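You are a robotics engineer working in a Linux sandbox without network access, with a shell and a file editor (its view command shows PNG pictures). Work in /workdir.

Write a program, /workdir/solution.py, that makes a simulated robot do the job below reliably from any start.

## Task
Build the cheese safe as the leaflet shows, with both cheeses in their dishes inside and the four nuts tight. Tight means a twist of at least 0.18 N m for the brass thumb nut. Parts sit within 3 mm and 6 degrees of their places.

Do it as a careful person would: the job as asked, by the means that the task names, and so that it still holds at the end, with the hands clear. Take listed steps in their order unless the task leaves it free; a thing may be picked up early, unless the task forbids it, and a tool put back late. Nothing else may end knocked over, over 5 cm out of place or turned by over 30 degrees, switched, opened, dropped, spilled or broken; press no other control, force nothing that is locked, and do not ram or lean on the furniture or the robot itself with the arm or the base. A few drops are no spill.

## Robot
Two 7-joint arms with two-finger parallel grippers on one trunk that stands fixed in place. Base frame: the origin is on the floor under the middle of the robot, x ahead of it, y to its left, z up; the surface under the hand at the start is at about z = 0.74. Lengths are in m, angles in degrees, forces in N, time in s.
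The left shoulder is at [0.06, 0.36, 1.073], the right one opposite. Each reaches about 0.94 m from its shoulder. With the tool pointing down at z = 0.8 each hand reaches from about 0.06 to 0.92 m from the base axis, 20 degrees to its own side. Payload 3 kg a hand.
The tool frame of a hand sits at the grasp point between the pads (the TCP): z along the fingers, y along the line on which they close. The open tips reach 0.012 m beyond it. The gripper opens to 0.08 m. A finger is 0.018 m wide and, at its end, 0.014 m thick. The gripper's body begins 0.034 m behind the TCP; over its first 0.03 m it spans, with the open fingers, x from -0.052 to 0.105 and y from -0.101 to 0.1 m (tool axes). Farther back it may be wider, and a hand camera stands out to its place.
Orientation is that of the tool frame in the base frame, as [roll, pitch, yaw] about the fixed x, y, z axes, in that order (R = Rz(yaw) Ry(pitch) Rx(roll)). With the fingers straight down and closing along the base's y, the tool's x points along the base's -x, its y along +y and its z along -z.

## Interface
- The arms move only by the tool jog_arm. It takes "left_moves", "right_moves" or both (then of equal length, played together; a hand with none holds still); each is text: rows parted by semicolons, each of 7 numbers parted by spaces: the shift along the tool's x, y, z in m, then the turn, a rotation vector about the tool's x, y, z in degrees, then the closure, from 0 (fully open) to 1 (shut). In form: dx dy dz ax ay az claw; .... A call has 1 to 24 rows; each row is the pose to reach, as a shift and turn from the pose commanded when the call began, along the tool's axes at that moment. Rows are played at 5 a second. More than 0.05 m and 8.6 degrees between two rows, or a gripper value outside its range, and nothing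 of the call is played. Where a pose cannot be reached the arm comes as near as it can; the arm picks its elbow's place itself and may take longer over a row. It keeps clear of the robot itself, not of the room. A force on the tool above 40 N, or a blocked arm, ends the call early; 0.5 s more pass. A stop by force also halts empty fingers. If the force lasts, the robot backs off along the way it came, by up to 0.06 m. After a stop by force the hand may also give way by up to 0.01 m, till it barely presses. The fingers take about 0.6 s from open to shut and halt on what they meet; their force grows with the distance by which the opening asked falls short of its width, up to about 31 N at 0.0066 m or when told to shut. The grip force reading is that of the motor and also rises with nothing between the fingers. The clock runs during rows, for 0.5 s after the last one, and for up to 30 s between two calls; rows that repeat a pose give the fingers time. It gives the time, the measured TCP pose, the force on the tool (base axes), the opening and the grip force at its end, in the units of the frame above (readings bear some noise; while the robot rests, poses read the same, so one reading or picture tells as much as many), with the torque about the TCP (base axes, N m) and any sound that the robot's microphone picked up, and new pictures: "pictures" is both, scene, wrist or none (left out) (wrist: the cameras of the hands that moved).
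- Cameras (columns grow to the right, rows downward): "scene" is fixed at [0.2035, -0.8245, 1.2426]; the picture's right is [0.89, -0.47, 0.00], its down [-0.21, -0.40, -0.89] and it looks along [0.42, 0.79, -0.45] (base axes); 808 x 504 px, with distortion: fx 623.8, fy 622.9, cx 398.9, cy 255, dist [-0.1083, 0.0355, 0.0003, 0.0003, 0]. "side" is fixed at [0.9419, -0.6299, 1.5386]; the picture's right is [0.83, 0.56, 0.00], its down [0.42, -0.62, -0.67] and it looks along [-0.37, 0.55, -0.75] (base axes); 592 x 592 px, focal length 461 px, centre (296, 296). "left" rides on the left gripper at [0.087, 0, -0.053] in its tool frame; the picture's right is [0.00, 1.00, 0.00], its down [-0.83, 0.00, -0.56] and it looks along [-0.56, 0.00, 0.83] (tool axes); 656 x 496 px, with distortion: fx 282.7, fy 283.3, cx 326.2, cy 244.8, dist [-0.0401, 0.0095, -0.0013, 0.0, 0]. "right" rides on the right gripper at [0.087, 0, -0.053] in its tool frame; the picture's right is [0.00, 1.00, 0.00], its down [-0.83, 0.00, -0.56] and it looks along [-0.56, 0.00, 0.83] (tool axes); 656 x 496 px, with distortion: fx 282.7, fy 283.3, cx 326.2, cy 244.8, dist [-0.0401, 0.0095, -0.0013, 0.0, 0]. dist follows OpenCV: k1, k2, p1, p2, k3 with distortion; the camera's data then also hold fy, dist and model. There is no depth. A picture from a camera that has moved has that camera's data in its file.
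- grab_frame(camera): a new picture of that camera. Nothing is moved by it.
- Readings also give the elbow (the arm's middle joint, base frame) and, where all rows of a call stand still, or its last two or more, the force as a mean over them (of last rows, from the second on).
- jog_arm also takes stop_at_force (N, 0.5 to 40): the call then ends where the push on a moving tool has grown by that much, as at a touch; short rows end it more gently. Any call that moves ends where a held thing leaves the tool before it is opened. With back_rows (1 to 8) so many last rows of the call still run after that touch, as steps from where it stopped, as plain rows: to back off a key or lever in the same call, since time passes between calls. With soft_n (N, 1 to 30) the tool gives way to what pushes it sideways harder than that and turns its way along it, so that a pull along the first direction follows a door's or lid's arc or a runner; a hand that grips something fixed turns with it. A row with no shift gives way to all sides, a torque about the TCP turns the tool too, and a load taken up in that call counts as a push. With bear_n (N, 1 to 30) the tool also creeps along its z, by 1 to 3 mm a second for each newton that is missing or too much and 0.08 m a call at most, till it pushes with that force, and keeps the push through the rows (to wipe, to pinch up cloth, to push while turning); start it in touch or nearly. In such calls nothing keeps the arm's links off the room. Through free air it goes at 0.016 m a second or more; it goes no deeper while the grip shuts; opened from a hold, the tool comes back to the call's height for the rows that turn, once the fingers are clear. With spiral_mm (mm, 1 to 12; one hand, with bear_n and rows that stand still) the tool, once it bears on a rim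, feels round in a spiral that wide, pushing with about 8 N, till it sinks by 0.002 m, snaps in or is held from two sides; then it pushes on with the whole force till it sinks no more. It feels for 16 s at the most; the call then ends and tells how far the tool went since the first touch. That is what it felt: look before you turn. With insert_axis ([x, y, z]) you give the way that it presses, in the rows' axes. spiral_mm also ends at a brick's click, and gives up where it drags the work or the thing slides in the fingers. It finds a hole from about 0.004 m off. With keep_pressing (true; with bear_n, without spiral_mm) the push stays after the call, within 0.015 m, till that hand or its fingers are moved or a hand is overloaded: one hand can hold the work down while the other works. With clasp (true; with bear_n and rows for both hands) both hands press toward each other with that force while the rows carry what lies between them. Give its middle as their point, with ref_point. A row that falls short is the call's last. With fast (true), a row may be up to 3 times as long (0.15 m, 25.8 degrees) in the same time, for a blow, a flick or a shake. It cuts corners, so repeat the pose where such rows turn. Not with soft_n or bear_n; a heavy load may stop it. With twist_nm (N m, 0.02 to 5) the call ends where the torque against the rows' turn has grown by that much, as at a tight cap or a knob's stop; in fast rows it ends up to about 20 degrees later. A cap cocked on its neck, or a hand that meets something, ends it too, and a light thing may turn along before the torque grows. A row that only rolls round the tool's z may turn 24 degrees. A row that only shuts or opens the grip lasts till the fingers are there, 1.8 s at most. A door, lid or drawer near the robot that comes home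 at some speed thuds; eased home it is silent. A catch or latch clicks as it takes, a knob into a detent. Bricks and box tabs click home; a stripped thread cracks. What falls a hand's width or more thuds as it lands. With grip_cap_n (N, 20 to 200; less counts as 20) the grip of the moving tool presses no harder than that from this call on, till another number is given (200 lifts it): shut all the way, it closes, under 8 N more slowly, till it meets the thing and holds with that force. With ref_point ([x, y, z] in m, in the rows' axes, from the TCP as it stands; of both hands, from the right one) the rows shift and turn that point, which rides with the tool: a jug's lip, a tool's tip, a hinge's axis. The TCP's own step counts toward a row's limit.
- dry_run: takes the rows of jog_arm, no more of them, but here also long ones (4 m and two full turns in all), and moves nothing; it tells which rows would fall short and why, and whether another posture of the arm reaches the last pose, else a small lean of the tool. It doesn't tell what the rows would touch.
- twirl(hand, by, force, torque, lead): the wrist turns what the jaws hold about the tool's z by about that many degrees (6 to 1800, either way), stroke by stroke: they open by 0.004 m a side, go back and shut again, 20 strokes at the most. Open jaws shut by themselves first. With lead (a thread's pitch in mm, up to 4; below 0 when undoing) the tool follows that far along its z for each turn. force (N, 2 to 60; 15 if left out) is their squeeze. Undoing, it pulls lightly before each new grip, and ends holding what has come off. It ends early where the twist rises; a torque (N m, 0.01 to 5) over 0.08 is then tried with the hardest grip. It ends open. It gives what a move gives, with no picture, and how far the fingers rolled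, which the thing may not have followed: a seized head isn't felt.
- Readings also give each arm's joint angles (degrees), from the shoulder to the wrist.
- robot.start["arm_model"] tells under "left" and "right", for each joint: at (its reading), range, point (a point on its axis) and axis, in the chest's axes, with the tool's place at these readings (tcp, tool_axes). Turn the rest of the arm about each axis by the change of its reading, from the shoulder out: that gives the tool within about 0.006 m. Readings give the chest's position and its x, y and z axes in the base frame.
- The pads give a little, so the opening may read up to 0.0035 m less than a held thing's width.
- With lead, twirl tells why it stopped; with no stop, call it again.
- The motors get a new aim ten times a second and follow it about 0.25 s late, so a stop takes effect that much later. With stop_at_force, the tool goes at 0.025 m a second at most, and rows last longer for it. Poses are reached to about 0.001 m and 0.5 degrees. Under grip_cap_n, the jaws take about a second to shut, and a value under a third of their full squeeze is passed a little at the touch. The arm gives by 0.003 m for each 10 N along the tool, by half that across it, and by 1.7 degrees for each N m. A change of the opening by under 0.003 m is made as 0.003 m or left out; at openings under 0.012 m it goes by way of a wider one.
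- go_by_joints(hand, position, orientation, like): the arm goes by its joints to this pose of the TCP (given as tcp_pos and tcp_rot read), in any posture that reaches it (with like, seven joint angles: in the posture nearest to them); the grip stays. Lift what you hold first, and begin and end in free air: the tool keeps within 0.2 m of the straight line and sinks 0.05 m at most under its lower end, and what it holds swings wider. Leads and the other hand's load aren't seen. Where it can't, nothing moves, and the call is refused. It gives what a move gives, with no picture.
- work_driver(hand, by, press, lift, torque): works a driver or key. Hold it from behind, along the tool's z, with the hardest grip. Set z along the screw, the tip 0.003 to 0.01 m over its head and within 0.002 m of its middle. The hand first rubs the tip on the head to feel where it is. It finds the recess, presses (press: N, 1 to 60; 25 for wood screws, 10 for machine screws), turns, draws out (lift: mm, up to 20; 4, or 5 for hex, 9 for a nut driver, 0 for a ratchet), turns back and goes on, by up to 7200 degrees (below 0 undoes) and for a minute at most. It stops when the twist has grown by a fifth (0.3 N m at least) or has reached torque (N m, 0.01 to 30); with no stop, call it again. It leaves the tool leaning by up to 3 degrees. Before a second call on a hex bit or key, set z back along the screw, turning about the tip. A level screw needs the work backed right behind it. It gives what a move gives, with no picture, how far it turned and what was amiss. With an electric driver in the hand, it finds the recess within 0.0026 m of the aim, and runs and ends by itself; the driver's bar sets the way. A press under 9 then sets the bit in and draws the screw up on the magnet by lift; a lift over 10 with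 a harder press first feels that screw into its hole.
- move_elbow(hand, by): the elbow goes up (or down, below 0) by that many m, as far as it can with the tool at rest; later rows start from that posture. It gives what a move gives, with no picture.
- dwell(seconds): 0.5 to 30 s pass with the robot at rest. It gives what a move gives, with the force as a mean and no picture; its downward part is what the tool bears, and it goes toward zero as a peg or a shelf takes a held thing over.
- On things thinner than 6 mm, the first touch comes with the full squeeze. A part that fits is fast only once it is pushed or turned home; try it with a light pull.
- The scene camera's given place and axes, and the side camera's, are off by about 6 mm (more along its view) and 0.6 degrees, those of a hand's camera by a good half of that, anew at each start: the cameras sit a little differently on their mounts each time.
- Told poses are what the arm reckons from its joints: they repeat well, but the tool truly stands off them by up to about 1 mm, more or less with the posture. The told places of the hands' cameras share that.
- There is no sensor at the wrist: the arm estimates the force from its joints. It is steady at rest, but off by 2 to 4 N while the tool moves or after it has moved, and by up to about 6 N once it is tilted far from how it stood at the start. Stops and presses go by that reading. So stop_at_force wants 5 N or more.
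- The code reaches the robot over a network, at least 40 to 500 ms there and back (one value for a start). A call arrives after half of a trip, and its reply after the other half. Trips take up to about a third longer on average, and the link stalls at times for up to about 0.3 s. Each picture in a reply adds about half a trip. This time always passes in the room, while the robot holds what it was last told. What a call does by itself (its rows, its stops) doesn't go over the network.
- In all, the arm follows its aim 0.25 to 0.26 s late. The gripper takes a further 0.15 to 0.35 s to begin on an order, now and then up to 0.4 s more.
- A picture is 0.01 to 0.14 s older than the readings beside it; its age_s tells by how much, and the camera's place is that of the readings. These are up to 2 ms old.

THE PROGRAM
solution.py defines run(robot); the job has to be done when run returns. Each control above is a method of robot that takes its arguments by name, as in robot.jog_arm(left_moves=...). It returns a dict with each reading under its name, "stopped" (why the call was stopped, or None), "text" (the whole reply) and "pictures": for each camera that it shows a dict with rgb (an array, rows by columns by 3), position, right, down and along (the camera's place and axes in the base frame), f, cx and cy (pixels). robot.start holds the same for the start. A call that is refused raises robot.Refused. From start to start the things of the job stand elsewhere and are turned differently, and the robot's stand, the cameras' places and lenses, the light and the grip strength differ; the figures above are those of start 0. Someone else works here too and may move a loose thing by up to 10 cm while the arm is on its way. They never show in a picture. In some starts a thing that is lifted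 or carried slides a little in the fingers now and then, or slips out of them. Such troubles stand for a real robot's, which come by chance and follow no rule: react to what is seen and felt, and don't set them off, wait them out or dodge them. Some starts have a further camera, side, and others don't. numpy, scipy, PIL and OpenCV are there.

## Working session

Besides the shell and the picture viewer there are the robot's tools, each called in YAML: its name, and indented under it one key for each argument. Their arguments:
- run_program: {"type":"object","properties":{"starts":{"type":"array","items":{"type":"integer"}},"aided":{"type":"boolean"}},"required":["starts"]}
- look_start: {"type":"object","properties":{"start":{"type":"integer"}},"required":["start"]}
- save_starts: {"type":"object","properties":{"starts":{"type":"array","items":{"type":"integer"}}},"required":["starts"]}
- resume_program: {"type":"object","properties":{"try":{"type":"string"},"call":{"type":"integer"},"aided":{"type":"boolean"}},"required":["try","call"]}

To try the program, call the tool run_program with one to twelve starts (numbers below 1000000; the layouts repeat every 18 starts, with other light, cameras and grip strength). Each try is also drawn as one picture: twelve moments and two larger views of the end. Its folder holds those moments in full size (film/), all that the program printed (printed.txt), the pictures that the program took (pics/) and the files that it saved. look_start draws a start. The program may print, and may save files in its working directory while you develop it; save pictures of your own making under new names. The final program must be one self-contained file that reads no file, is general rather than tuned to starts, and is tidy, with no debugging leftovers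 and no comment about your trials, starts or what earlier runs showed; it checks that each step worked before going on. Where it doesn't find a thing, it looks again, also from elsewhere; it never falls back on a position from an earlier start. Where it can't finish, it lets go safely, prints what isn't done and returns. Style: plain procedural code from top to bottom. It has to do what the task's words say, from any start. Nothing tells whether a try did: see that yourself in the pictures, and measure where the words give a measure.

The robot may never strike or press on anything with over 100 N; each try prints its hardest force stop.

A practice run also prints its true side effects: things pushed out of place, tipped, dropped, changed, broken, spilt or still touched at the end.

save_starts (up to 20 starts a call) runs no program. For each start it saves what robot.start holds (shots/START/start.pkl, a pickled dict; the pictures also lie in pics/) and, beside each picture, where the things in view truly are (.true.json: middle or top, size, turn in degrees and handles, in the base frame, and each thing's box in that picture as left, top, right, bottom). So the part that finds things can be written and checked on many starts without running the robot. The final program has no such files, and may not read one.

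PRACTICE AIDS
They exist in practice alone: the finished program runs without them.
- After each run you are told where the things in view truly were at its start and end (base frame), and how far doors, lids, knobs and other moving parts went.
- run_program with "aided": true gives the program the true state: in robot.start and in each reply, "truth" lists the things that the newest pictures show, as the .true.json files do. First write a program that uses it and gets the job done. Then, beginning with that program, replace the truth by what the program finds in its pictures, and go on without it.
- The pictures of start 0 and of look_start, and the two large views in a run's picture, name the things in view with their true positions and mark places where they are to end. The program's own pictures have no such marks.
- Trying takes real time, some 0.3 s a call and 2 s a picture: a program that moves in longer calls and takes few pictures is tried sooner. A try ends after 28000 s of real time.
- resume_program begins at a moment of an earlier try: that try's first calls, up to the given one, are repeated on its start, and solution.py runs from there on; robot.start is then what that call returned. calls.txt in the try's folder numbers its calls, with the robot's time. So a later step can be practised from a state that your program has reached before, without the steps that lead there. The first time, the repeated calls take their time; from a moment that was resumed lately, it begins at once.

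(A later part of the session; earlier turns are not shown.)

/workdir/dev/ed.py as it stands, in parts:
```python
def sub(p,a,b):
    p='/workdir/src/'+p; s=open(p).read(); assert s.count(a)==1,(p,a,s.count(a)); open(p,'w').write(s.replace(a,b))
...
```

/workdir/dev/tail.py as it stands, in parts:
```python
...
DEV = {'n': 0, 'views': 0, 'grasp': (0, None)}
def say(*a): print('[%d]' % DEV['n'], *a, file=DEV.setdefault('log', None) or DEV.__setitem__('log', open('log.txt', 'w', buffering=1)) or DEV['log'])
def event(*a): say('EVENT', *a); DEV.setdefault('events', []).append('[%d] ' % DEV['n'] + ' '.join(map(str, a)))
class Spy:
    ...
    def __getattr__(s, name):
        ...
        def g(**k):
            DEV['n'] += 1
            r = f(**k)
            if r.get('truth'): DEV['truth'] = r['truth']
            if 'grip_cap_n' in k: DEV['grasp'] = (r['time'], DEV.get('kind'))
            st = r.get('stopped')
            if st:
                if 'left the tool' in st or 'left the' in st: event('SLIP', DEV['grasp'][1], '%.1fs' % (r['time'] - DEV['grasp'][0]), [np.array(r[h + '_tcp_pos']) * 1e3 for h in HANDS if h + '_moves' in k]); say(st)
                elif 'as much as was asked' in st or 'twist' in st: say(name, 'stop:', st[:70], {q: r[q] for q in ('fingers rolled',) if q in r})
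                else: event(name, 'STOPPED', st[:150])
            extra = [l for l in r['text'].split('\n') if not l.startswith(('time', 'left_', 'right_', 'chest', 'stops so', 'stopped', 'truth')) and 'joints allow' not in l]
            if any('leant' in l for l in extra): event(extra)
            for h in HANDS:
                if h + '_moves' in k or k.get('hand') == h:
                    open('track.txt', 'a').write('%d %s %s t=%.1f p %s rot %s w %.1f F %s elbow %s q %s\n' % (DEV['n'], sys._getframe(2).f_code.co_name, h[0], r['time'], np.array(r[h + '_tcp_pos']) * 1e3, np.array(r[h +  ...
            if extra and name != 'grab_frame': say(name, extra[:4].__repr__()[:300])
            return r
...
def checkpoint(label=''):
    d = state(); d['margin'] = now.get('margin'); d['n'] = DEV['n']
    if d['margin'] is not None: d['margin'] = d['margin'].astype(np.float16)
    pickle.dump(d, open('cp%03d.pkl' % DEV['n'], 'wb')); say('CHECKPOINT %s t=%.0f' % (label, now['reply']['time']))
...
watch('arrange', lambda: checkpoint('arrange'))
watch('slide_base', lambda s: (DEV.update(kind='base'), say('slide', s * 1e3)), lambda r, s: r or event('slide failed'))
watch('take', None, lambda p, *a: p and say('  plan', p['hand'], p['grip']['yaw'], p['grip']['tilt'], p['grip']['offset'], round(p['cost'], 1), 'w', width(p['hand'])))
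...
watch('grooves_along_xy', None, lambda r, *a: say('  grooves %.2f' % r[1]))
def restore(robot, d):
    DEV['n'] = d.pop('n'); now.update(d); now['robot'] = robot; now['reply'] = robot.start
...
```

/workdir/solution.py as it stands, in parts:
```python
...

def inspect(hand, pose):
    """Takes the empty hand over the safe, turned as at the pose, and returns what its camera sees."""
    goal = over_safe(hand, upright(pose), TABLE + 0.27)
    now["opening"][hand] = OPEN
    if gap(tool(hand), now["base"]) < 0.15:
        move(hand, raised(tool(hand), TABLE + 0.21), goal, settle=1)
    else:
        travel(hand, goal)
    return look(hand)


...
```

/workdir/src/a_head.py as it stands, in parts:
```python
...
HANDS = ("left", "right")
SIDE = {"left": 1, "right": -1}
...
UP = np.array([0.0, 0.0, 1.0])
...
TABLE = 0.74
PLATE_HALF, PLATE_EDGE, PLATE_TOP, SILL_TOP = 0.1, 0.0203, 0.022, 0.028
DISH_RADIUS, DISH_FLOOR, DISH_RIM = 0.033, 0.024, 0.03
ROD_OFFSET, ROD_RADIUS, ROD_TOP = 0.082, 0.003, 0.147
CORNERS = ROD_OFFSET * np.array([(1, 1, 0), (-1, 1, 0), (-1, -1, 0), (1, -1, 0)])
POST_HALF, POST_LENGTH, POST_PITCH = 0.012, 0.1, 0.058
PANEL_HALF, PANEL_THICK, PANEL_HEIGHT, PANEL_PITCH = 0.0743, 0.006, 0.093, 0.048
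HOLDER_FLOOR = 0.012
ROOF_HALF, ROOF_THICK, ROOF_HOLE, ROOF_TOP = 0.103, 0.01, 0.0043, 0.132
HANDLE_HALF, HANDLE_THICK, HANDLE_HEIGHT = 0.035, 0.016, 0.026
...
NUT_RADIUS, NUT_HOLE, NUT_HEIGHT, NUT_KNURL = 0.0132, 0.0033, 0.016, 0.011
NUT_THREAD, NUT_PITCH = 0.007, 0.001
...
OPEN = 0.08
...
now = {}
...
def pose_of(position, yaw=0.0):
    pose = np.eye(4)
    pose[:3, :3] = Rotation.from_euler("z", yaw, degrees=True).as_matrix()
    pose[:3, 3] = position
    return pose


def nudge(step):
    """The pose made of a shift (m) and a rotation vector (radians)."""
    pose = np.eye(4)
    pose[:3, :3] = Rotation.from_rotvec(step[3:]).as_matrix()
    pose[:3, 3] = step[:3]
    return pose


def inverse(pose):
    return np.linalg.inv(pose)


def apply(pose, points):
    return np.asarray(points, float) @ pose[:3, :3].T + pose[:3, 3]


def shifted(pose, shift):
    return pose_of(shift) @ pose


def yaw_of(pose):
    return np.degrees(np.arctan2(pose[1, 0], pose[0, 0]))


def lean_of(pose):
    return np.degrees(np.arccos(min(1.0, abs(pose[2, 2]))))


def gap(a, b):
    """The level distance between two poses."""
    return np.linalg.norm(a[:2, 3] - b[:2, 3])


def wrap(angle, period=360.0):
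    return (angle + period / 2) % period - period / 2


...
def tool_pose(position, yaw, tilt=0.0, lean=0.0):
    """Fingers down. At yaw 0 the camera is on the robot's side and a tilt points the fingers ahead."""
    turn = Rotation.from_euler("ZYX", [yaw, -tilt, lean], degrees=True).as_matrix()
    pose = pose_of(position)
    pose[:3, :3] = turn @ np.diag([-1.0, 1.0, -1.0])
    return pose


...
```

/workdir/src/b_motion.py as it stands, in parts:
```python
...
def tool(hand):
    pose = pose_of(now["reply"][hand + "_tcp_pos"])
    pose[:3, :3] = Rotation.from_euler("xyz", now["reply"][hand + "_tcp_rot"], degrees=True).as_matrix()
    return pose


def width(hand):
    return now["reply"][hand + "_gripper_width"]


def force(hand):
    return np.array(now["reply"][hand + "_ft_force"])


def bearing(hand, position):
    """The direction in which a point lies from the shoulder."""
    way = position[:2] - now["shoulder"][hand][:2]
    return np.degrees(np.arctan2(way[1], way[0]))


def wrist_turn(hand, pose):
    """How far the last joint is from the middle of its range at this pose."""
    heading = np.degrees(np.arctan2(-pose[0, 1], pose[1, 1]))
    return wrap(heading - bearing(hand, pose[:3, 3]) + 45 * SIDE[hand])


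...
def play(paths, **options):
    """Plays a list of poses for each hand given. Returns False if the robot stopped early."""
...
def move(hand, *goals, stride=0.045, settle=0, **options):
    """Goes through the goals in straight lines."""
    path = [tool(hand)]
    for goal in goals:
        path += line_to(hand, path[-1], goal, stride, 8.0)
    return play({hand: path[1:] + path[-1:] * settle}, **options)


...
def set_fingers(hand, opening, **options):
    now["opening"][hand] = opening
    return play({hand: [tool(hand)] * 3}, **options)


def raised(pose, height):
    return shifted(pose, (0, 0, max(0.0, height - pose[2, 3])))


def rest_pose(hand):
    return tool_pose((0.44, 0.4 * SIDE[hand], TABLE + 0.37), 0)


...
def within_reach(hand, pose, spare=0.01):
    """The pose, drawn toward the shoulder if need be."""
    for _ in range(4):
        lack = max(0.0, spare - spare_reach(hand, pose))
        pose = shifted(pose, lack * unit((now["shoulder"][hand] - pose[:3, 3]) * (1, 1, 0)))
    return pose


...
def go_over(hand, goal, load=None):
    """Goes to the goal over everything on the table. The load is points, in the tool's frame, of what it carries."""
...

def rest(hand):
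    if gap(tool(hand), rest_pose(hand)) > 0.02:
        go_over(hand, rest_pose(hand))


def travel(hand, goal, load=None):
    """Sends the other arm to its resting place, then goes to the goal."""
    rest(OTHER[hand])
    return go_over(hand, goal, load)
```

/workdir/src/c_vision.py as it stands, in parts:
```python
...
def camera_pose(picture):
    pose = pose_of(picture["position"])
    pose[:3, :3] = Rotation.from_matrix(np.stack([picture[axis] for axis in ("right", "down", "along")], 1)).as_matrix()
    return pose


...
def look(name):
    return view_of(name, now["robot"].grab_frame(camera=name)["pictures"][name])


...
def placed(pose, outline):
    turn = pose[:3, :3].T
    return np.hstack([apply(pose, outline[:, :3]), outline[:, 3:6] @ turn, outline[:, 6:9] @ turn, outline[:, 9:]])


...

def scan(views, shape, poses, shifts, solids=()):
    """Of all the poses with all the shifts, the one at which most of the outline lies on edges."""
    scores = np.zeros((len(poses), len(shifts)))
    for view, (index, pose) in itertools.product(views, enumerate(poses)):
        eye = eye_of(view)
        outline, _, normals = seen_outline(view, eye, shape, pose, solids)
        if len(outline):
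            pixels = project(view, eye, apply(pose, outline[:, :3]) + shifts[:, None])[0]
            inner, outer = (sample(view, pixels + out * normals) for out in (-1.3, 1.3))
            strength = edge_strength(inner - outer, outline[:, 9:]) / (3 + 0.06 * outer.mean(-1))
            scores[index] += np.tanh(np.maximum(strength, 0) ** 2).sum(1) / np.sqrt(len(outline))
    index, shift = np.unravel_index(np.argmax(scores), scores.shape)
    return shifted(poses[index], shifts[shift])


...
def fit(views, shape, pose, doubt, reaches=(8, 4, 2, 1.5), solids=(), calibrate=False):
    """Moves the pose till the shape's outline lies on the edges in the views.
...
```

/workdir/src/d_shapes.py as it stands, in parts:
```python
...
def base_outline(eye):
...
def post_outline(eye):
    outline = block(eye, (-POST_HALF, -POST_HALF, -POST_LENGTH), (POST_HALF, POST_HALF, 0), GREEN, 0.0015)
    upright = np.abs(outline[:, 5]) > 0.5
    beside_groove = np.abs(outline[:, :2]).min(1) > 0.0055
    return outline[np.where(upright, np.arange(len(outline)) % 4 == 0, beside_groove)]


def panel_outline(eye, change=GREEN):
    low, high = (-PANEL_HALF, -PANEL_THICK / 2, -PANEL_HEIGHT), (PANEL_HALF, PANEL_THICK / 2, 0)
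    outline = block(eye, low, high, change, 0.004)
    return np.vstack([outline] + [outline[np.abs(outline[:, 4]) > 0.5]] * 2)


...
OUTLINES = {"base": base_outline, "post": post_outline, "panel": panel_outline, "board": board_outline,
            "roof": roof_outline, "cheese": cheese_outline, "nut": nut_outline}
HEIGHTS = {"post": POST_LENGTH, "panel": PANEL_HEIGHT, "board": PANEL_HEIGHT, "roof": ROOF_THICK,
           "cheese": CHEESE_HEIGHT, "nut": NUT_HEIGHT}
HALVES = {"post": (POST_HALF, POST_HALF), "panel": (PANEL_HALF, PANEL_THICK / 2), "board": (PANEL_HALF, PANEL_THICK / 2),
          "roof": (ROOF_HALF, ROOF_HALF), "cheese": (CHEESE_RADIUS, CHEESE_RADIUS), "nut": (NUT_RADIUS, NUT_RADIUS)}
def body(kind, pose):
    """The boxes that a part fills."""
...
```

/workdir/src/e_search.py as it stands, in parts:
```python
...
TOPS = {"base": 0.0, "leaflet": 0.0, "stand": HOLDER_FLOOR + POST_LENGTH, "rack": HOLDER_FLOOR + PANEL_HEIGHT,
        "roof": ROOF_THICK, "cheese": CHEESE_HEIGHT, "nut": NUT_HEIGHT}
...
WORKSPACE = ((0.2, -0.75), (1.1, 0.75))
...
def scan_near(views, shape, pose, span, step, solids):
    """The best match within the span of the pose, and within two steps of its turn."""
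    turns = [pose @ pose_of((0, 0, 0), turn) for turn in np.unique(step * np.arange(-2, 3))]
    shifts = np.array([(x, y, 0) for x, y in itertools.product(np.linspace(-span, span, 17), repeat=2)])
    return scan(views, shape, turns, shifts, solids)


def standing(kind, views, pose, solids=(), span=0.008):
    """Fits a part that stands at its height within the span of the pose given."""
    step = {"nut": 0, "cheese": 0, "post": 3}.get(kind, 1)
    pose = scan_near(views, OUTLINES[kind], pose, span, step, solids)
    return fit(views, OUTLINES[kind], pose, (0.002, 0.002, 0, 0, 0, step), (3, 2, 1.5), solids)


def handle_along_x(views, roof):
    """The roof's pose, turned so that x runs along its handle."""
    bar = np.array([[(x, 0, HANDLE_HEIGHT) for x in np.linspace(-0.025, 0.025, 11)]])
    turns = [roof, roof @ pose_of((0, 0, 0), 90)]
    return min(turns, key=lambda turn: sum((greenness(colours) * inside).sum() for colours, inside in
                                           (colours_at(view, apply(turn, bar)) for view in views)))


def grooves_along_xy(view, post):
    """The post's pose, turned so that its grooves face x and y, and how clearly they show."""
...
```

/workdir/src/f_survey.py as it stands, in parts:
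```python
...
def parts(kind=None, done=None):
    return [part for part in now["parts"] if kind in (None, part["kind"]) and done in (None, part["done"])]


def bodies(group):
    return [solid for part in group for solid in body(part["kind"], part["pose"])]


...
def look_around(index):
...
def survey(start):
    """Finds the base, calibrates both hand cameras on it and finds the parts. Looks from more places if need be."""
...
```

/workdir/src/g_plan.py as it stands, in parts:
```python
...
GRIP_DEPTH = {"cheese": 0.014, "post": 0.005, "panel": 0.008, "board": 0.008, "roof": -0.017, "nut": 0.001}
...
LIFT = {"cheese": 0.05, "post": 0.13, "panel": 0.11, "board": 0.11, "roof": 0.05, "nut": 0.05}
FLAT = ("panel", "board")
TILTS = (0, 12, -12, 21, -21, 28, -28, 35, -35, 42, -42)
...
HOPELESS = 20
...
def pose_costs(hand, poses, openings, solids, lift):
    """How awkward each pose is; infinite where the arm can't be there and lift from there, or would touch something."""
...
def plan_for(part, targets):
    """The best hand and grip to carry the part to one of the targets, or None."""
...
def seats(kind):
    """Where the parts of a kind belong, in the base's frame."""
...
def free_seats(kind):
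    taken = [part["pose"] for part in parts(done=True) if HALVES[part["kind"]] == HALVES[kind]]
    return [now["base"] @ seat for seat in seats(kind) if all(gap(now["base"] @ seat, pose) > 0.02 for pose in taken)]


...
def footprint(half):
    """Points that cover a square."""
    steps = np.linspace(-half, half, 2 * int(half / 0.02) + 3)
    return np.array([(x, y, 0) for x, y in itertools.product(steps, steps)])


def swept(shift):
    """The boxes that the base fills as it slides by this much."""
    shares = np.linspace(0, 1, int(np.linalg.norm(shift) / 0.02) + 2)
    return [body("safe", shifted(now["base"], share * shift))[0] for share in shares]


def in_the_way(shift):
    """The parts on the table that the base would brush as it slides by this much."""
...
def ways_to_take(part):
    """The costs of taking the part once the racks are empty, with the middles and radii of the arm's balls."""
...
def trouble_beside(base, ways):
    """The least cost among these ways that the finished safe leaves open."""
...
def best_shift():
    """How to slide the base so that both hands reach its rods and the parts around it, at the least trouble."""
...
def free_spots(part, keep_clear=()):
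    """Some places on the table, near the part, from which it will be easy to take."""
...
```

View /workdir/dev/v.png

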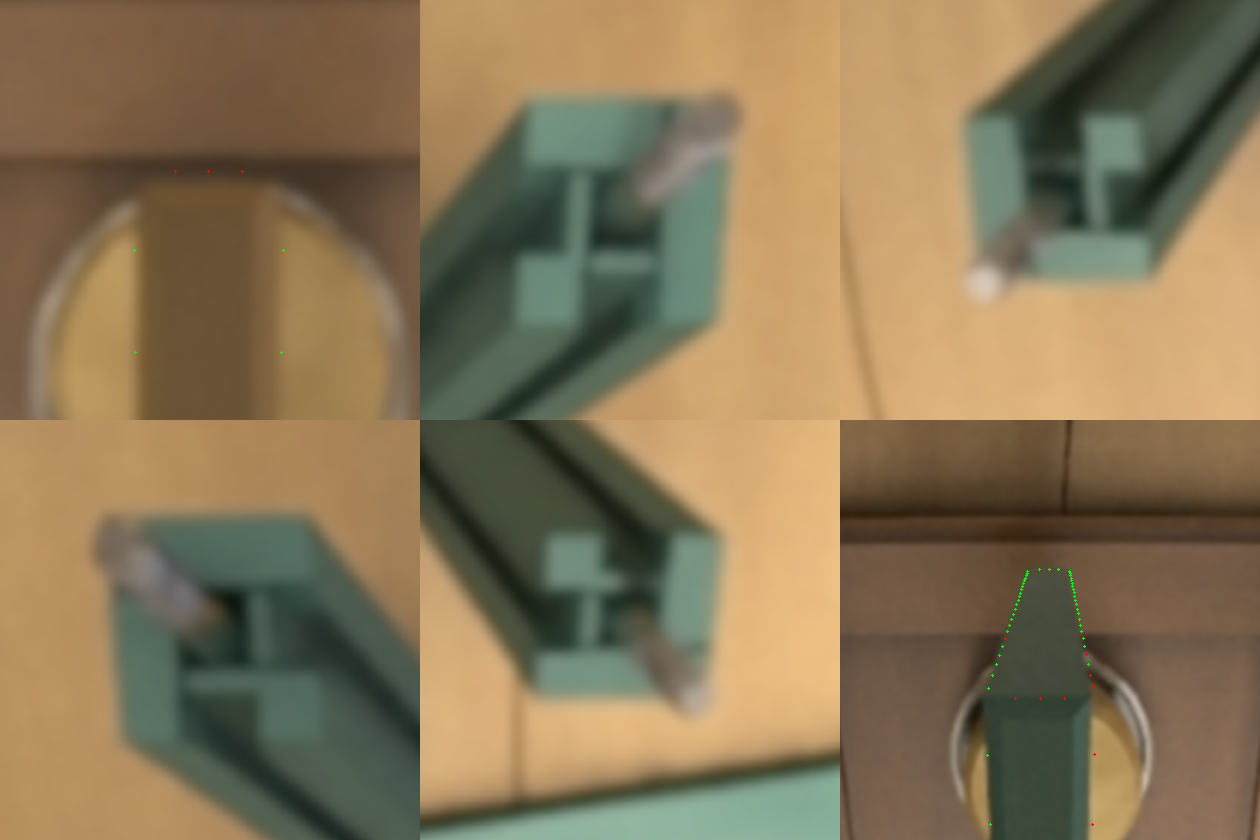

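```bash
cd /workdir && cat > src/h_handle.py <<'E'
# ---------------------------------------------------------------- keeping track of the safe

def safe_outline(eye):
    """The base and the posts on it."""
    outlines = [base_outline(eye)]
    for part in parts("post", True):
        seat = inverse(now["base"]) @ part["pose"]
        outlines.append(placed(seat, post_outline(apply(inverse(seat), eye))))
    return np.vstack(outlines)


def move_safe(motion):
    for part in parts(done=True):
        part["pose"] = motion @ part["pose"]
    now["base"] = motion @ now["base"]


def cores(group):
    """The parts' boxes, shrunk so that they don't hide their own outlines."""
    return [(frame, half - 0.0025) for frame, half in bodies(group)]


def find_safe(view, solids=()):
    """Measures the safe, first where it was last seen and then further around. Returns whether it was found."""
    roofs = parts("roof", True)
    shape, before = (roof_outline, roofs[0]["pose"]) if roofs else (safe_outline, now["base"])
    level = pose_of((*before[:2, 3], TABLE + ROOF_TOP * len(roofs)), yaw_of(before))
    for wide in (False, True):
        guess = scan_wide([view], shape, level, solids) if wide else level
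        motion = guess @ inverse(level)
        hiding = [(motion @ frame, half) for frame, half in cores(parts("nut" if roofs else None, True))] + list(solids)
        pose, share = fit([view], shape, scan_near([view], shape, guess, 0.008, 1, hiding),
                          (0.002, 0.002, 0.001, 0, 0, 1), (3, 2, 1.5), hiding)
        if share > 0.5:
            move_safe(pose @ inverse(before))
            if roofs:
                now["base"] = fit([view], tips_outline, now["base"], (0.0007, 0.0007, 0, 0, 0, 0.3), (3, 2, 1.5), hiding)[0]
            return True
    return False


def over_safe(hand, goal, height):
    """The tool at this height, turned as at the goal, where its camera sees all of the safe."""
    pose = raised(goal, height)
    eye, aim = apply(pose, now["mount"][hand][:3, 3]), pose[:3, :3] @ (-0.38, 0, 0.92)
    seen = eye + aim * (TABLE + 0.06 - eye[2]) / aim[2]
    return within_reach(hand, shifted(pose, (now["base"][:3, 3] - seen) * (1, 1, 0)))


def inspect(hand, pose, solids=()):
    """Measures the safe with the empty hand over it, turned as at the pose. Returns the view, or None."""
    now["opening"][hand] = OPEN
    for height in (0.27, 0.36):
        before = now["base"]
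        goal = over_safe(hand, tool_pose(pose[:3, 3], heading(pose)), TABLE + height)
        if gap(tool(hand), before) < 0.15:
            move(hand, within_reach(hand, raised(tool(hand), TABLE + 0.21), 0.003), goal, settle=1)
        else:
            travel(hand, goal)
        view = look(hand)
        if find_safe(view, solids) and (height > 0.3 or gap(now["base"], before) < 0.03):
            return view
    return None


# ---------------------------------------------------------------- taking a part

HOVER = 0.05
TOUCH = 8.0


def descent(start, goal, contacts=()):
    """Poses straight down to the goal, close together around the heights over it at which a touch may come."""
    path, height = [], start[2, 3] - goal[2, 3]
    while height > 0 or not path:
        slow = any(-0.006 < height - contact < 0.008 for contact in contacts)
        height = max(0.0, height - (0.002 if slow else 0.005))
        path.append(shifted(goal, height * UP))
    return path


def lower(hand, goal, contacts=()):
    return play({hand: descent(tool(hand), goal, contacts)}, stop_at_force=TOUCH)


def holding(hand, across):
    return abs(width(hand) - across + 0.001) < 0.003


def still_holding(plan):
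    play({plan["hand"]: [tool(plan["hand"])] * 3})
    return holding(plan["hand"], plan["grip"]["width"])


def let_go(hand, opening):
    set_fingers(hand, opening)
    move(hand, within_reach(hand, shifted(tool(hand), 0.03 * UP), 0.003), stride=0.015)


def find_again(part, hand):
    """Looks for a part that has left its place, first from over that place and then from the lookouts."""
    kind, centre, views = part["kind"], part["pose"][:3, 3], []
    now["opening"][hand] = OPEN
    for turn in (0, -80):
        goal = tool_pose((*centre[:2], TABLE + 0.32), bearing(hand, centre) + turn * SIDE[hand])
        travel(hand, within_reach(hand, goal))
        views.append(look(hand))
    area = centre[:2] - 0.32, centre[:2] + 0.32
    for index in range(2):
        for pose in search(kind, views, 2, area, obstacles(part)) if kind in TOPS else ():
            pose, share = standing(kind, views, pose, obstacles(part))
            if share > 0.5:
                part["pose"] = handle_along_x(views, pose) if kind == "roof" else pose
                return True
        views, area = views + look_around(index), WORKSPACE
    return False


def viewpoint(hand, part, pick):
    """Where the hand stops to look before it takes the part. A panel shows best from a little aside."""
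    aside = pick[:3, 1] * np.sign(pick[:3, 1] @ (now["shoulder"][hand] - pick[:3, 3]))
    return within_reach(hand, shifted(pick, HOVER * UP + 0.025 * aside * (part["kind"] in FLAT)), 0.003)


def grasp(part, plan):
    """From the viewpoint, takes hold of the part and draws it up. Returns whether it came along."""
    kind, hand, grip, goal = part["kind"], plan["hand"], plan["grip"], part["pose"] @ plan["pick"]
    now["opening"][hand] = grip["opening"]
    if move(hand, shifted(goal, 0.025 * UP), settle=2) and lower(hand, goal):
        set_fingers(hand, 0.0, grip_cap_n=20 if kind == "cheese" else 200)
        if (holding(hand, grip["width"]) and move(hand, shifted(goal, 0.03 * UP), stride=0.01)
                and move(hand, shifted(goal, LIFT[kind] * UP))):
            return True
    let_go(hand, grip["opening"])
    return False


def take(part, targets):
    """Picks the part up for one of the targets. Returns the plan for it, or None."""
    kind = part["kind"]
    for _ in range(8):
        plan = plan_for(part, targets)
        if plan is None:
            return None
        hand, before = plan["hand"], part["pose"]
        now["opening"][hand] = OPEN
        if not travel(hand, viewpoint(hand, part, before @ plan["pick"])):
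            continue
        view = look(hand)
        pose, share = standing(kind, [view], before, obstacles(part), 0.003 if kind == "board" else 0.008)
        if share < (0.35 if kind == "board" else 0.5):
            if not find_again(part, hand):
                return None
            continue
        part["pose"] = grooves_along_xy(view, pose)[0] if kind == "post" else pose
        if abs(wrap(yaw_of(part["pose"]) - yaw_of(before))) < 20 and grasp(part, plan):
            return plan
    return None


# ---------------------------------------------------------------- putting a part down

# The heights at which the parts first meet the safe as they come down.
ENTRY = {"cheese": DISH_RIM, "post": ROD_TOP, "panel": PLATE_TOP + POST_LENGTH, "board": PLATE_TOP + POST_LENGTH,
         "roof": ROD_TOP, "nut": ROD_TOP}


def load_of(kind, held):
    """Points around the held part's underside, in the tool's frame."""
    return apply(held, footprint(0.02) / 0.02 * (*HALVES[kind], 0) - HEIGHTS[kind] * UP)


def in_hand(view, kind, held):
    """The pose of the held part in the tool's frame. It may have slid between the pads."""
    def outline(eye):
        return placed(held, OUTLINES[kind](apply(inverse(held), eye)))

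    turn = 0 if kind in ("nut", "cheese") else 0.5
    pose, share = fit([view], outline, view["tool"], (0.002, 0.0005, 0.002, turn, 2, turn), (8, 4, 2, 1.5))
    return inverse(view["tool"]) @ pose @ held


def set_down(part, plan, goal):
    """Carries the held part till the tool is at the goal, and lets go. Returns False if it was lost on the way."""
    kind, hand = part["kind"], plan["hand"]
    arrived = travel(hand, within_reach(hand, shifted(goal, LIFT[kind] * UP), 0.003), load_of(kind, plan["held"]))
    if arrived or still_holding(plan):
        arrived = move(hand, shifted(goal, (LIFT[kind] - 0.02) * UP), settle=1)
        lower(hand, shifted(goal, -0.001 * UP), (0.002,))
    part["pose"] = (goal if arrived else tool(hand)) @ inverse(plan["pick"])
    let_go(hand, plan["grip"]["opening"])
    return arrived


def corner_first(seat, held, entry):
    """Tool poses that bring one lower corner of a panel into its groove, then swing the other one in."""
    end = np.sign(held[0, 0])
    corner = pose_of((end * PANEL_HALF, 0, -PANEL_HEIGHT))
    steps = ((-0.003, 0.012, 4), (-0.003, -0.006, 4), (0.002, -0.006, 4), (0.002, -0.008, 0), (0, -0.02, 0))
    return [seat @ corner @ nudge((end * out, 0, entry + height, 0, end * np.radians(pitch), 0))
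            @ inverse(corner) @ inverse(held) for out, height, pitch in steps]


def insert(kind, hand, seat, held, feel):
    """Lowers the held part into its seat. With feel, the hand searches around where the part comes down on a rim."""
    goal, entry = seat @ inverse(held), TABLE + ENTRY[kind] + HEIGHTS[kind] - seat[2, 3]
    way = corner_first(seat, held, entry) if kind in FLAT else [shifted(goal, (entry + 0.012) * UP)]
    if not move(hand, raised(way[0], tool(hand)[2, 3]), way[0], settle=1):
        return False
    if way[1:] and not move(hand, *way[1:], stride=0.002, stop_at_force=TOUCH):
        return False
    for _ in range(3):
        lower(hand, shifted(goal, -0.001 * UP), (entry, 0.004))
        if tool(hand)[2, 3] - goal[2, 3] < 0.003:
            return True
        if not feel or gap(tool(hand), seat @ inverse(held)) > 0.005:
            break
        play({hand: [tool(hand)] * 2}, bear_n=8, spiral_mm=4, insert_axis=(-tool(hand)[2, :3]).tolist())
        goal = shifted(goal, (tool(hand) - goal)[:3, 3] * (1, 1, 0))
    return False


def put(part, plan, seat):
    """Brings the held part to a seat, given in the base's frame. Returns whether it went in."""
    kind, hand = part["kind"], plan["hand"]
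    rise = max(ROD_TOP, ROOF_TOP + HANDLE_HEIGHT * (kind == "nut")) + HEIGHTS[kind] - seat[2, 3] + 0.025
    for attempt in range(1 if kind in FLAT else 3):
        above = shifted(now["base"] @ seat @ inverse(plan["held"]), rise * UP)
        watch = above if kind == "roof" else over_safe(hand, above, TABLE + 0.26 * (kind == "nut"))
        if attempt:
            arrived = move(hand, raised(tool(hand), above[2, 3]), stride=0.01) and move(hand, watch, settle=1)
        else:
            arrived = travel(hand, watch, load_of(kind, plan["held"]))
        if arrived:
            view = look(hand)
            plan["held"] = in_hand(view, kind, plan["held"])
            if ((kind == "roof" or find_safe(view, body(kind, tool(hand) @ plan["held"])))
                    and insert(kind, hand, now["base"] @ seat, plan["held"], attempt > 0 and kind != "cheese")
                    and holding(hand, plan["grip"]["width"])):
                return True
        if not still_holding(plan):
            return False
    move(hand, raised(tool(hand), above[2, 3]), stride=0.01)
    return False


def sits(part, hand):
    """Looks whether the part is where its seat is. If so, it counts as done."""
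    kind, seat = part["kind"], inverse(now["base"]) @ part["pose"]
    part["done"] = True
    view = inspect(hand, tool(hand))
    turn = 0 if kind in ("cheese", "nut") else 2
    if view is not None:
        pose, share = fit([view], OUTLINES[kind], now["base"] @ seat, (0.002, 0.002, 0.002, 0, 0, turn), (6, 3, 2, 1.5),
                          cores(parts(done=True)))
    part["done"] = view is not None and share > 0.3 and np.linalg.norm((pose - now["base"] @ seat)[:3, 3]) < 0.004
    return part["done"]


def fit_part(part):
    """Takes a part to a free seat. Returns whether it sits there."""
    kind = part["kind"]
    for _ in range(4):
        if kind == "roof":
            inspect(min(HANDS, key=lambda hand: gap(rest_pose(hand), part["pose"])), tool_pose(UP, 0))
        base = now["base"]
        plan = take(part, free_seats(kind))
        if plan is None:
            return False
        hand, seat, origin = plan["hand"], inverse(base) @ plan["target"], part["pose"] @ plan["pick"]
        if put(part, plan, seat):
            let_go(hand, plan["grip"]["opening"])
            part["pose"] = now["base"] @ seat
            if sits(part, hand):
                return True
        elif not holding(hand, plan["grip"]["width"]):
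            part["pose"] = tool(hand) @ plan["held"]
        elif set_down(part, plan, origin):
            continue
        if not find_again(part, hand):
            return False
    return False


# ---------------------------------------------------------------- making room

def set_aside(part, keep_clear=()):
    """Moves a part to a free place on the table. Returns whether it got there."""
    for _ in range(3):
        plan = take(part, free_spots(part, keep_clear))
        if plan is None:
            return False
        if set_down(part, plan, plan["target"] @ inverse(plan["held"])):
            return True
        if not find_again(part, plan["hand"]):
            return False
    return False


def slide_base(place):
    """Slides the base toward the place by the rims of its dishes, where these meet."""
    pinches = [tool_pose((0, 0, DISH_FLOOR + 0.0135 + 0.002 * (tilt != 0)), yaw, tilt)
               for yaw in (90, 270) for tilt in TILTS[:5]]
    options = []
    for hand in HANDS:
        poses = [now["base"] @ pinch for pinch in pinches]
        costs = (pose_costs(hand, poses, [0.03] * len(poses), obstacles(), 0.1) + [lean_of(pose) / 5 for pose in poses]
                 + pose_costs(hand, [place @ pinch for pinch in pinches], [0.03] * len(poses),
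                              now["fixtures"] + bodies(parts()), 0.1))
        options += [(cost, hand, pinch) for cost, pinch in zip(costs, pinches)]
    cost, hand, pinch = min(options, key=lambda option: option[0])
    if not np.isfinite(cost) or inspect(hand, now["base"] @ pinch) is None:
        return
    goal = now["base"] @ pinch
    now["opening"][hand] = 0.03
    if move(hand, within_reach(hand, raised(goal, TABLE + 0.2)), shifted(goal, 0.025 * UP), settle=1) and lower(hand, goal):
        set_fingers(hand, 0.0, grip_cap_n=200)
        if holding(hand, 0.01):
            move(hand, shifted(goal, (place - now["base"])[:3, 3] * (1, 1, 0)), stride=0.01, stop_at_force=25)
            move_safe(pose_of((tool(hand) - goal)[:3, 3] * (1, 1, 0)))
    let_go(hand, 0.03)
    inspect(hand, tool(hand))


def arrange():
    """Brings the base within easy reach of both hands, and moves parts that are in its way or would be shut in."""
    place = shifted(now["base"], best_shift())
    for _ in range(4):
        shift = (place - now["base"])[:3, 3]
        if gap(place, now["base"]) > 0.012 and all(set_aside(part, swept(shift)) for part in in_the_way(shift)):
            slide_base(place)
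    for part in parts("roof") + parts("nut"):
        if trouble_beside(now["base"], ways_to_take(part)) == HOPELESS:
            set_aside(part)


# ---------------------------------------------------------------- tightening a nut

TWIST = 0.3


def tighten(nut):
    """Screws down a nut that sits on its rod. Returns whether it is down and tight."""
    corner = CORNERS[np.argmin(np.linalg.norm(apply(now["base"], CORNERS) - nut["pose"][:3, 3], axis=1))]
    top = nut["pose"][:3, 3] - GRIP_DEPTH["nut"] * UP
    poses = {hand: tool_pose(top, bearing(hand, top) - 45 * SIDE[hand]) for hand in HANDS}
    hand = min(HANDS, key=lambda hand: 3 * gap(tool(hand), nut["pose"]) + pose_costs(hand, [poses[hand]], [0.045], [], 0.05))
    if gap(tool(hand), now["base"]) > 0.15 and inspect(hand, poses[hand]) is None:
        return False
    goal = shifted(poses[hand], (apply(now["base"], corner) - top) * (1, 1, 0))
    now["opening"][hand], tight = 0.045, False
    if move(hand, shifted(goal, 0.04 * UP), shifted(goal, 0.02 * UP), settle=1) and lower(hand, goal):
        for _ in range(5):
            now["reply"] = now["robot"].twirl(hand=hand, by=1800, lead=1000 * NUT_PITCH, torque=TWIST, force=30)
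            tight = "twist" in (now["reply"]["stopped"] or "")
            if now["reply"]["stopped"] or tool(hand)[2, 3] < TABLE + ROOF_TOP + 0.0125:
                break
    let_go(hand, 0.045)
    view = inspect(hand, tool(hand))
    if view is None:
        return False
    down = now["base"] @ pose_of(corner + (ROOF_TOP + NUT_HEIGHT) * UP)
    pose, share = fit([view], nut_outline, scan([view], nut_outline, [down], np.arange(-2, 12)[:, None] * 0.001 * UP),
                      (0.0007, 0.0007, 0.002, 0, 0, 0), (3, 2, 1.5))
    nut["pose"] = shifted(down, (pose - down)[2, 3] * UP)
    return tight and share > 0.4 and (pose - down)[2, 3] < 0.002


E
cat > src/z_run.py <<'E'
# ---------------------------------------------------------------- the job

STEPS = {"cheese": "cheeses", "post": "corner posts", "board": "back board", "panel": "gauze panels", "roof": "roof",
         "nut": "thumb nuts"}


def begin(robot):
    start = robot.start
    now.update(robot=robot, reply=start, opening={hand: OPEN for hand in HANDS}, parts=[], fixtures=[])
    now["balance"] = {hand: np.ones(3, np.float32) for hand in HANDS}
    now["shoulder"] = {hand: np.add(start["arm_model"][hand]["point"][0], start["chest position"]) for hand in HANDS}
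    now["mount"] = {hand: inverse(tool(hand)) @ camera_pose(start["pictures"][hand]) for hand in HANDS}


def build():
    """Follows the leaflet's steps. Returns what is left undone."""
    for kind in STEPS:
        for part in parts(kind, False):
            if not fit_part(part):
                return [name for kind, name in STEPS.items() if parts(kind, False)]
            if kind == "nut":
                tighten(part)
    loose = [nut for nut in parts("nut") if not any(tighten(nut) for _ in range(3))]
    return ["tightening %d of the thumb nuts" % len(loose)] if loose else []


def run(robot):
    begin(robot)
    if survey(robot.start):
        arrange()
        undone = build()
    else:
        undone = list(STEPS.values())
    for hand in HANDS:
        rest(hand)
    print("Not done: " + ", ".join(undone) if undone else "The cheese safe is built.")
E
cat > /tmp/p.py <<'E'
exec(open('/workdir/dev/ed.py').read())
sub('a_head.py','0.0743, 0.006, 0.093, 0.048','0.074, 0.006, 0.093, 0.048')
sub('a_head.py','def lean_of','''def heading(pose):
    """The yaw of the tool, as tool_pose counts it."""
    return np.degrees(np.arctan2(-pose[0, 1], pose[1, 1]))


def lean_of''')
sub('b_motion.py','''    heading = np.degrees(np.arctan2(-pose[0, 1], pose[1, 1]))
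    return wrap(heading - bearing''','''    return wrap(heading(pose) - bearing''')
sub('d_shapes.py','(-PANEL_HALF, -PANEL_THICK / 2, -PANEL_HEIGHT), (PANEL_HALF, PANEL_THICK / 2, 0)','(-PANEL_HALF, -PANEL_THICK / 2, 0.0005 - PANEL_HEIGHT), (PANEL_HALF, PANEL_THICK / 2, -0.0005)')
sub('c_vision.py','def scan(views, shape, poses, shifts, solids=()):','def scan(views, shape, poses, shifts, solids=(), spread=1.3):')
sub('c_vision.py','the one at which most of the outline lies on edges."""','the one at which most of the outline lies near edges (spread: pixels)."""')
sub('c_vision.py','for out in (-1.3, 1.3))','for out in (-spread, spread))')
sub('e_search.py','def standing(','''def scan_wide(views, shape, pose, solids):
    """A rough match within a hand's length of the pose."""
    turns = [pose @ pose_of((0, 0, 0), turn) for turn in range(-20, 21, 4)]
    shifts = np.array([(x, y, 0) for x, y in itertools.product(np.linspace(-0.12, 0.12, 49), repeat=2)])
    return scan(views, lambda eye: shape(eye)[::2], turns, shifts, solids, 3)


def standing(''')
sub('h_handle.py','def inspect(hand, pose, solids=()):','def inspect(hand, pose):')
sub('h_handle.py','if find_safe(view, solids) and (height','if find_safe(view) and (height')
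s=open('/workdir/dev/tail.py').read()
s=s.replace("extra = [l for l in r['text'].split('\\n') if not l.startswith(('time', 'left_', 'right_', 'chest', 'stops so', 'stopped', 'truth')) and 'joints allow' not in l]","extra = [l for l in r['text'].split('\\n') if not l.startswith(('time', 'left_', 'right_', 'chest', 'stops so', 'stopped', 'truth')) and 'joints allow' not in l]\n            if name == 'go_by_joints': say('STRAIGHTEN', k['hand'], np.round(now['reply'][k['hand'] + '_joint angles']), np.round(r[k['hand'] + '_joint angles']))")
s=s[:s.index("watch('slide_base'")]+'''watch('slide_base', lambda s: (DEV.update(kind='base'), say('slide', (s - now['base'])[:3, 3] * 1e3)))
watch('take', None, lambda p, *a: p and say('  plan', p['hand'], p['grip']['yaw'], p['grip']['tilt'], p['grip']['offset'], round(p['cost'], 1), 'w', width(p['hand'])))
watch('grasp', None, lambda r, part, plan: r or event('grasp failed', part['kind']))
watch('find_again', lambda part, *a: (event('find_again', part['kind'], part['pose'][:3, 3] * 1e3), checkpoint('find_again')), lambda r, part, *a: event('  ->', r, part['pose'][:3, 3] * 1e3, [(t['name'][-6:], t['centre'], t['tilt']) for t in DEV.get('truth') or [] if t['tilt'] > 8]))
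watch('insert', None, lambda r, kind, hand, seat, held, feel: (say if r else event)('  insert', kind, r, (tool(hand) - seat @ inverse(held))[:3, 3] * 1e3, force(hand)))
watch('set_down', lambda part, *a: say('set_down', part['kind']))
TRUE = {'cheese': 'cured', 'post': 'post', 'panel': 'gauze', 'board': 'board', 'roof': 'roof', 'nut': 'nut', 'base': 'safe base'}
def true_near(kind, p):
    ts = [t for t in DEV.get('truth') or [] if TRUE[kind] in t['name']]
    return min(ts, key=lambda t: np.linalg.norm(t['centre'] - p), default=None)
def middle(kind): return np.array([0, 0, 0.008 if kind == 'roof' else -HEIGHTS[kind] / 2])
def after_in_hand(h, view, kind, held):
    c = apply(view['tool'] @ h, middle(kind)); t = true_near(kind, c)
    if t:
        true = apply(inverse(view['tool']), t['centre']); e = (apply(h, middle(kind)) - true) * 1e3; s = (true - apply(held, middle(kind))) * 1e3
        (event if np.linalg.norm(s) > 3 or np.linalg.norm(e) > 2.5 else say)('  in_hand', kind, 'err', e, 'slid', s, 'tilt', t['tilt'], 'fitted %.1f' % lean_of(view['tool'] @ h))
watch('in_hand', None, after_in_hand)
def after_sits(r, part, hand):
    if not r: event('not sits', part['kind'])
    k = part['kind']; b = true_near('base', now['base'][:3, 3]); t = true_near(k, apply(part['pose'], middle(k)))
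    if b and t:
        B = pose_of((*b['centre'][:2], TABLE), yaw_of(now['base'])); e = min([(t['centre'] - apply(B @ s, middle(k))) * 1e3 for s in seats(k) + [pose_of((0, 0, 0), 180) @ q for q in seats(k)]], key=np.linalg.norm)
        (event if np.linalg.norm(e) > 2.5 else say)('  true seat err', k, e, 'yaw %.0f' % wrap(t['yaw'] - yaw_of(part['pose']), 360 if k == 'post' else 90), 'tilt', t['tilt'], 'base err', (now['base'] - B)[:2, 3] * 1e3)
watch('sits', None, after_sits)
watch('find_safe', None, lambda r, *a: r or event('safe not found'))
watch('scan_wide', lambda *a: event('scan_wide'))
watch('grooves_along_xy', None, lambda r, *a: say('  grooves %.2f' % r[1]))
'''+s[s.index("def restore"):].replace("go_over(hand, rest_pose(hand))","rest(hand)")
open('/workdir/dev/tail.py','w').write(s)
E
python3 /tmp/p.py; cat > dev/notwirl.py <<'E'
def tighten(nut): return True
E
dev/build.sh dev dev/notwirl.py
```

```text
1659 solution.py
```

run_program:
  starts: [10,3]
  aided: true

```text
start 10: the program ran to its end; ended at 676 s after 309 calls; force stops 0; side effects: none; picture: runs/018_start10/film.png
truly, at the start (base frame, m): cheese safe base middle [0.683, -0.02, 0.813], turned -94.0 degrees; corner post middle [0.541, 0.367, 0.802], turned -75.0 degrees; corner post middle [0.557, 0.311, 0.802], turned -75.0 degrees; corner post middle [0.572, 0.255, 0.802], turned 15.0 degrees; corner post middle [0.587, 0.199, 0.802], turned 105.0 degrees; gauze panel middle [0.745, 0.29, 0.798], turned -111.0 degrees; gauze panel middle [0.79, 0.272, 0.798], turned -111.0 degrees; gauze panel middle [0.834, 0.255, 0.798], turned -111.0 degrees; back board middle [0.879, 0.237, 0.798], turned -111.0 degrees; small cured cheese middle [0.472, -0.055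, 0.759], turned 162.0 degrees; small cured cheese middle [0.551, -0.267, 0.759], turned 9.0 degrees; cheese safe roof middle [0.753, -0.286, 0.758], turned -85.0 degrees; brass thumb nut middle [0.615, -0.478, 0.748], turned 168.0 degrees; brass thumb nut middle [0.801, -0.462, 0.748], turned -121.0 degrees; brass thumb nut middle [0.9, -0.174, 0.748], turned 30.0 degrees; brass thumb nut middle [0.844, -0.127, 0.748], turned -50.0 degrees
truly, at the end (base frame, m): cheese safe base middle [0.626, -0.002, 0.813], turned -93.0 degrees; corner post middle [0.704, -0.088, 0.812], turned 86.0 degrees; corner post middle [0.549, 0.084, 0.812], turned -93.0 degrees; corner post middle [0.54, -0.08, 0.812], turned -3.0 degrees; corner post middle [0.712, 0.076, 0.812], turned 178.0 degrees; gauze panel middle [0.623, -0.084, 0.814], turned -3.0 degrees; gauze panel middle [0.631, 0.08, 0.814], turned -3.0 degrees; gauze panel middle [0.708, -0.007, 0.814], turned -93.0 degrees; back board middle [0.545, 0.001, 0.814], turned -93.0 degrees; small cured cheese middle [0.629, 0.03, 0.783], turned -125.0 degrees; small cured cheese middle [0.626, -0.035, 0.783], turned 36.0 degrees; cheese safe roof middle [0.625, -0.002, 0.88], turned -93.0 degrees; brass thumb nut middle [0.54, -0.08, 0.886], turned -134.0 degrees; brass thumb nut middle [0.801, -0.462, 0.748], turned -121.0 degrees; brass thumb nut middle [0.9, -0.174, 0.748], turned 30.0 degrees; brass thumb nut middle [0.704, -0.088, 0.886], turned 23.0 degrees
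Not done: thumb nuts
[265] jog_arm STOPPED stopped in row 3 (right hand): the arm was blocked (forearm on something outside); the commanded pose is now the measured one
[265] ['the right forearm leant on something, up to 18 N']
[267] grasp failed nut
[270] ['the right forearm leant on something, up to 11 N']
[271] jog_arm STOPPED stopped in row 4 (right hand): the arm was blocked (forearm on something outside); the commanded pose is now the measured one
[271] ['the right forearm leant on something, up to 46 N', 'hardest press of base, trunk or arm so far: 46 N']
[272] ['the right forearm leant on something, up to 13 N', 'hardest press of base, trunk or arm so far: 46 N']
[273] ['the right forearm leant on something, up to 6 N', 'hardest press of base, trunk or arm so far: 46 N']
[273] grasp failed nut
[276] jog_arm STOPPED stopped in row 3 (right hand): the arm was blocked (forearm on something outside); the commanded pose is now the measured one
[276] ['the right forearm leant on something, up to 15 N', 'hardest press of base, trunk or arm so far: 46 N']
[277] ['the right forearm leant on something, up to 8 N', 'hardest press of base, trunk or arm so far: 46 N']
[278] ['the right forearm leant on something, up to 6 N', 'hardest press of base, trunk or arm so far: 46 N']
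[278] grasp failed nut
END t=676 calls 309 views 65 cpu 53

start 3: the program ran to its end; ended at 569 s after 291 calls; force stops 0; side effects: cs nut3 is still touched; picture: runs/018_start3/film.png
truly, at the start (base frame, m): cheese safe base middle [0.688, -0.065, 0.813], turned -168.0 degrees; corner post middle [0.564, 0.272, 0.802], turned -95.0 degrees; corner post middle [0.559, 0.215, 0.802], turned -95.0 degrees; corner post middle [0.554, 0.157, 0.802], turned -5.0 degrees; corner post middle [0.549, 0.099, 0.802], turned 85.0 degrees; gauze panel middle [0.703, 0.226, 0.798], turned -94.0 degrees; gauze panel middle [0.751, 0.222, 0.798], turned -94.0 degrees; gauze panel middle [0.799, 0.219, 0.798], turned -94.0 degrees; back board middle [0.846, 0.215, 0.798], turned -94.0 degrees; small cured cheese middle [0.496, -0.018, 0.759], turned 61.0 degrees; small cured cheese middle [0.512, -0.327, 0.759], turned 125.0 degrees; cheese safe roof middle [0.756, -0.432, 0.758], turned -94.0 degrees; brass thumb nut middle [0.591, -0.245, 0.748], turned -172.0 degrees; brass thumb nut middle [0.704, -0.225, 0.748], turned 160.0 degrees; brass thumb nut middle [0.805, -0.24, 0.748], turned -141.0 degrees; brass thumb nut middle [0.858, 0.016, 0.748], turned -91.0 degrees
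truly, at the end (base frame, m): cheese safe base middle [0.45, -0.105, 0.813], turned -169.0 degrees; corner post middle [0.547, -0.17, 0.812], turned 101.0 degrees; corner post middle [0.386, -0.202, 0.812], turned 11.0 degrees; corner post middle [0.354, -0.041, 0.812], turned -79.0 degrees; corner post middle [0.515, -0.009, 0.812], turned -168.0 degrees; gauze panel middle [0.466, -0.186, 0.814], turned -169.0 degrees; gauze panel middle [0.37, -0.122, 0.814], turned -79.0 degrees; gauze panel middle [0.531, -0.089, 0.814], turned -79.0 degrees; back board middle [0.434, -0.026, 0.814], turned -169.0 degrees; small cured cheese middle [0.419, -0.112, 0.783], turned -63.0 degrees; small cured cheese middle [0.482, -0.099, 0.783], turned 167.0 degrees; cheese safe roof middle [0.45, -0.106, 0.88], turned -169.0 degrees; brass thumb nut middle [0.515, -0.009, 0.886], turned -161.0 degrees; brass thumb nut middle [0.386, -0.201, 0.886], turned -158.0 degrees; brass thumb nut middle [0.805, -0.24, 0.748], turned -141.0 degrees; brass thumb nut middle [0.501, -0.143, 1.01], turned -4.0 degrees
[291] CRASH al, contacts)}, stop_at_force=TOUCH)
  File "solution.py", line 206, in play
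    now["reply"] = now["robot"].jog_arm(**rows, **options)
                   ~~~~~~~~~~~~~~~~~~~~^^^^^^^^^^^^^^^^^^^
  File "solution.py", line 1562, in g
    r = f(**k)
           ~~~~~~~~~~~~^^
Refused: row 1 steps farther than a row can; nothing moved

END t=569 calls 291 views 60 cpu 53
```

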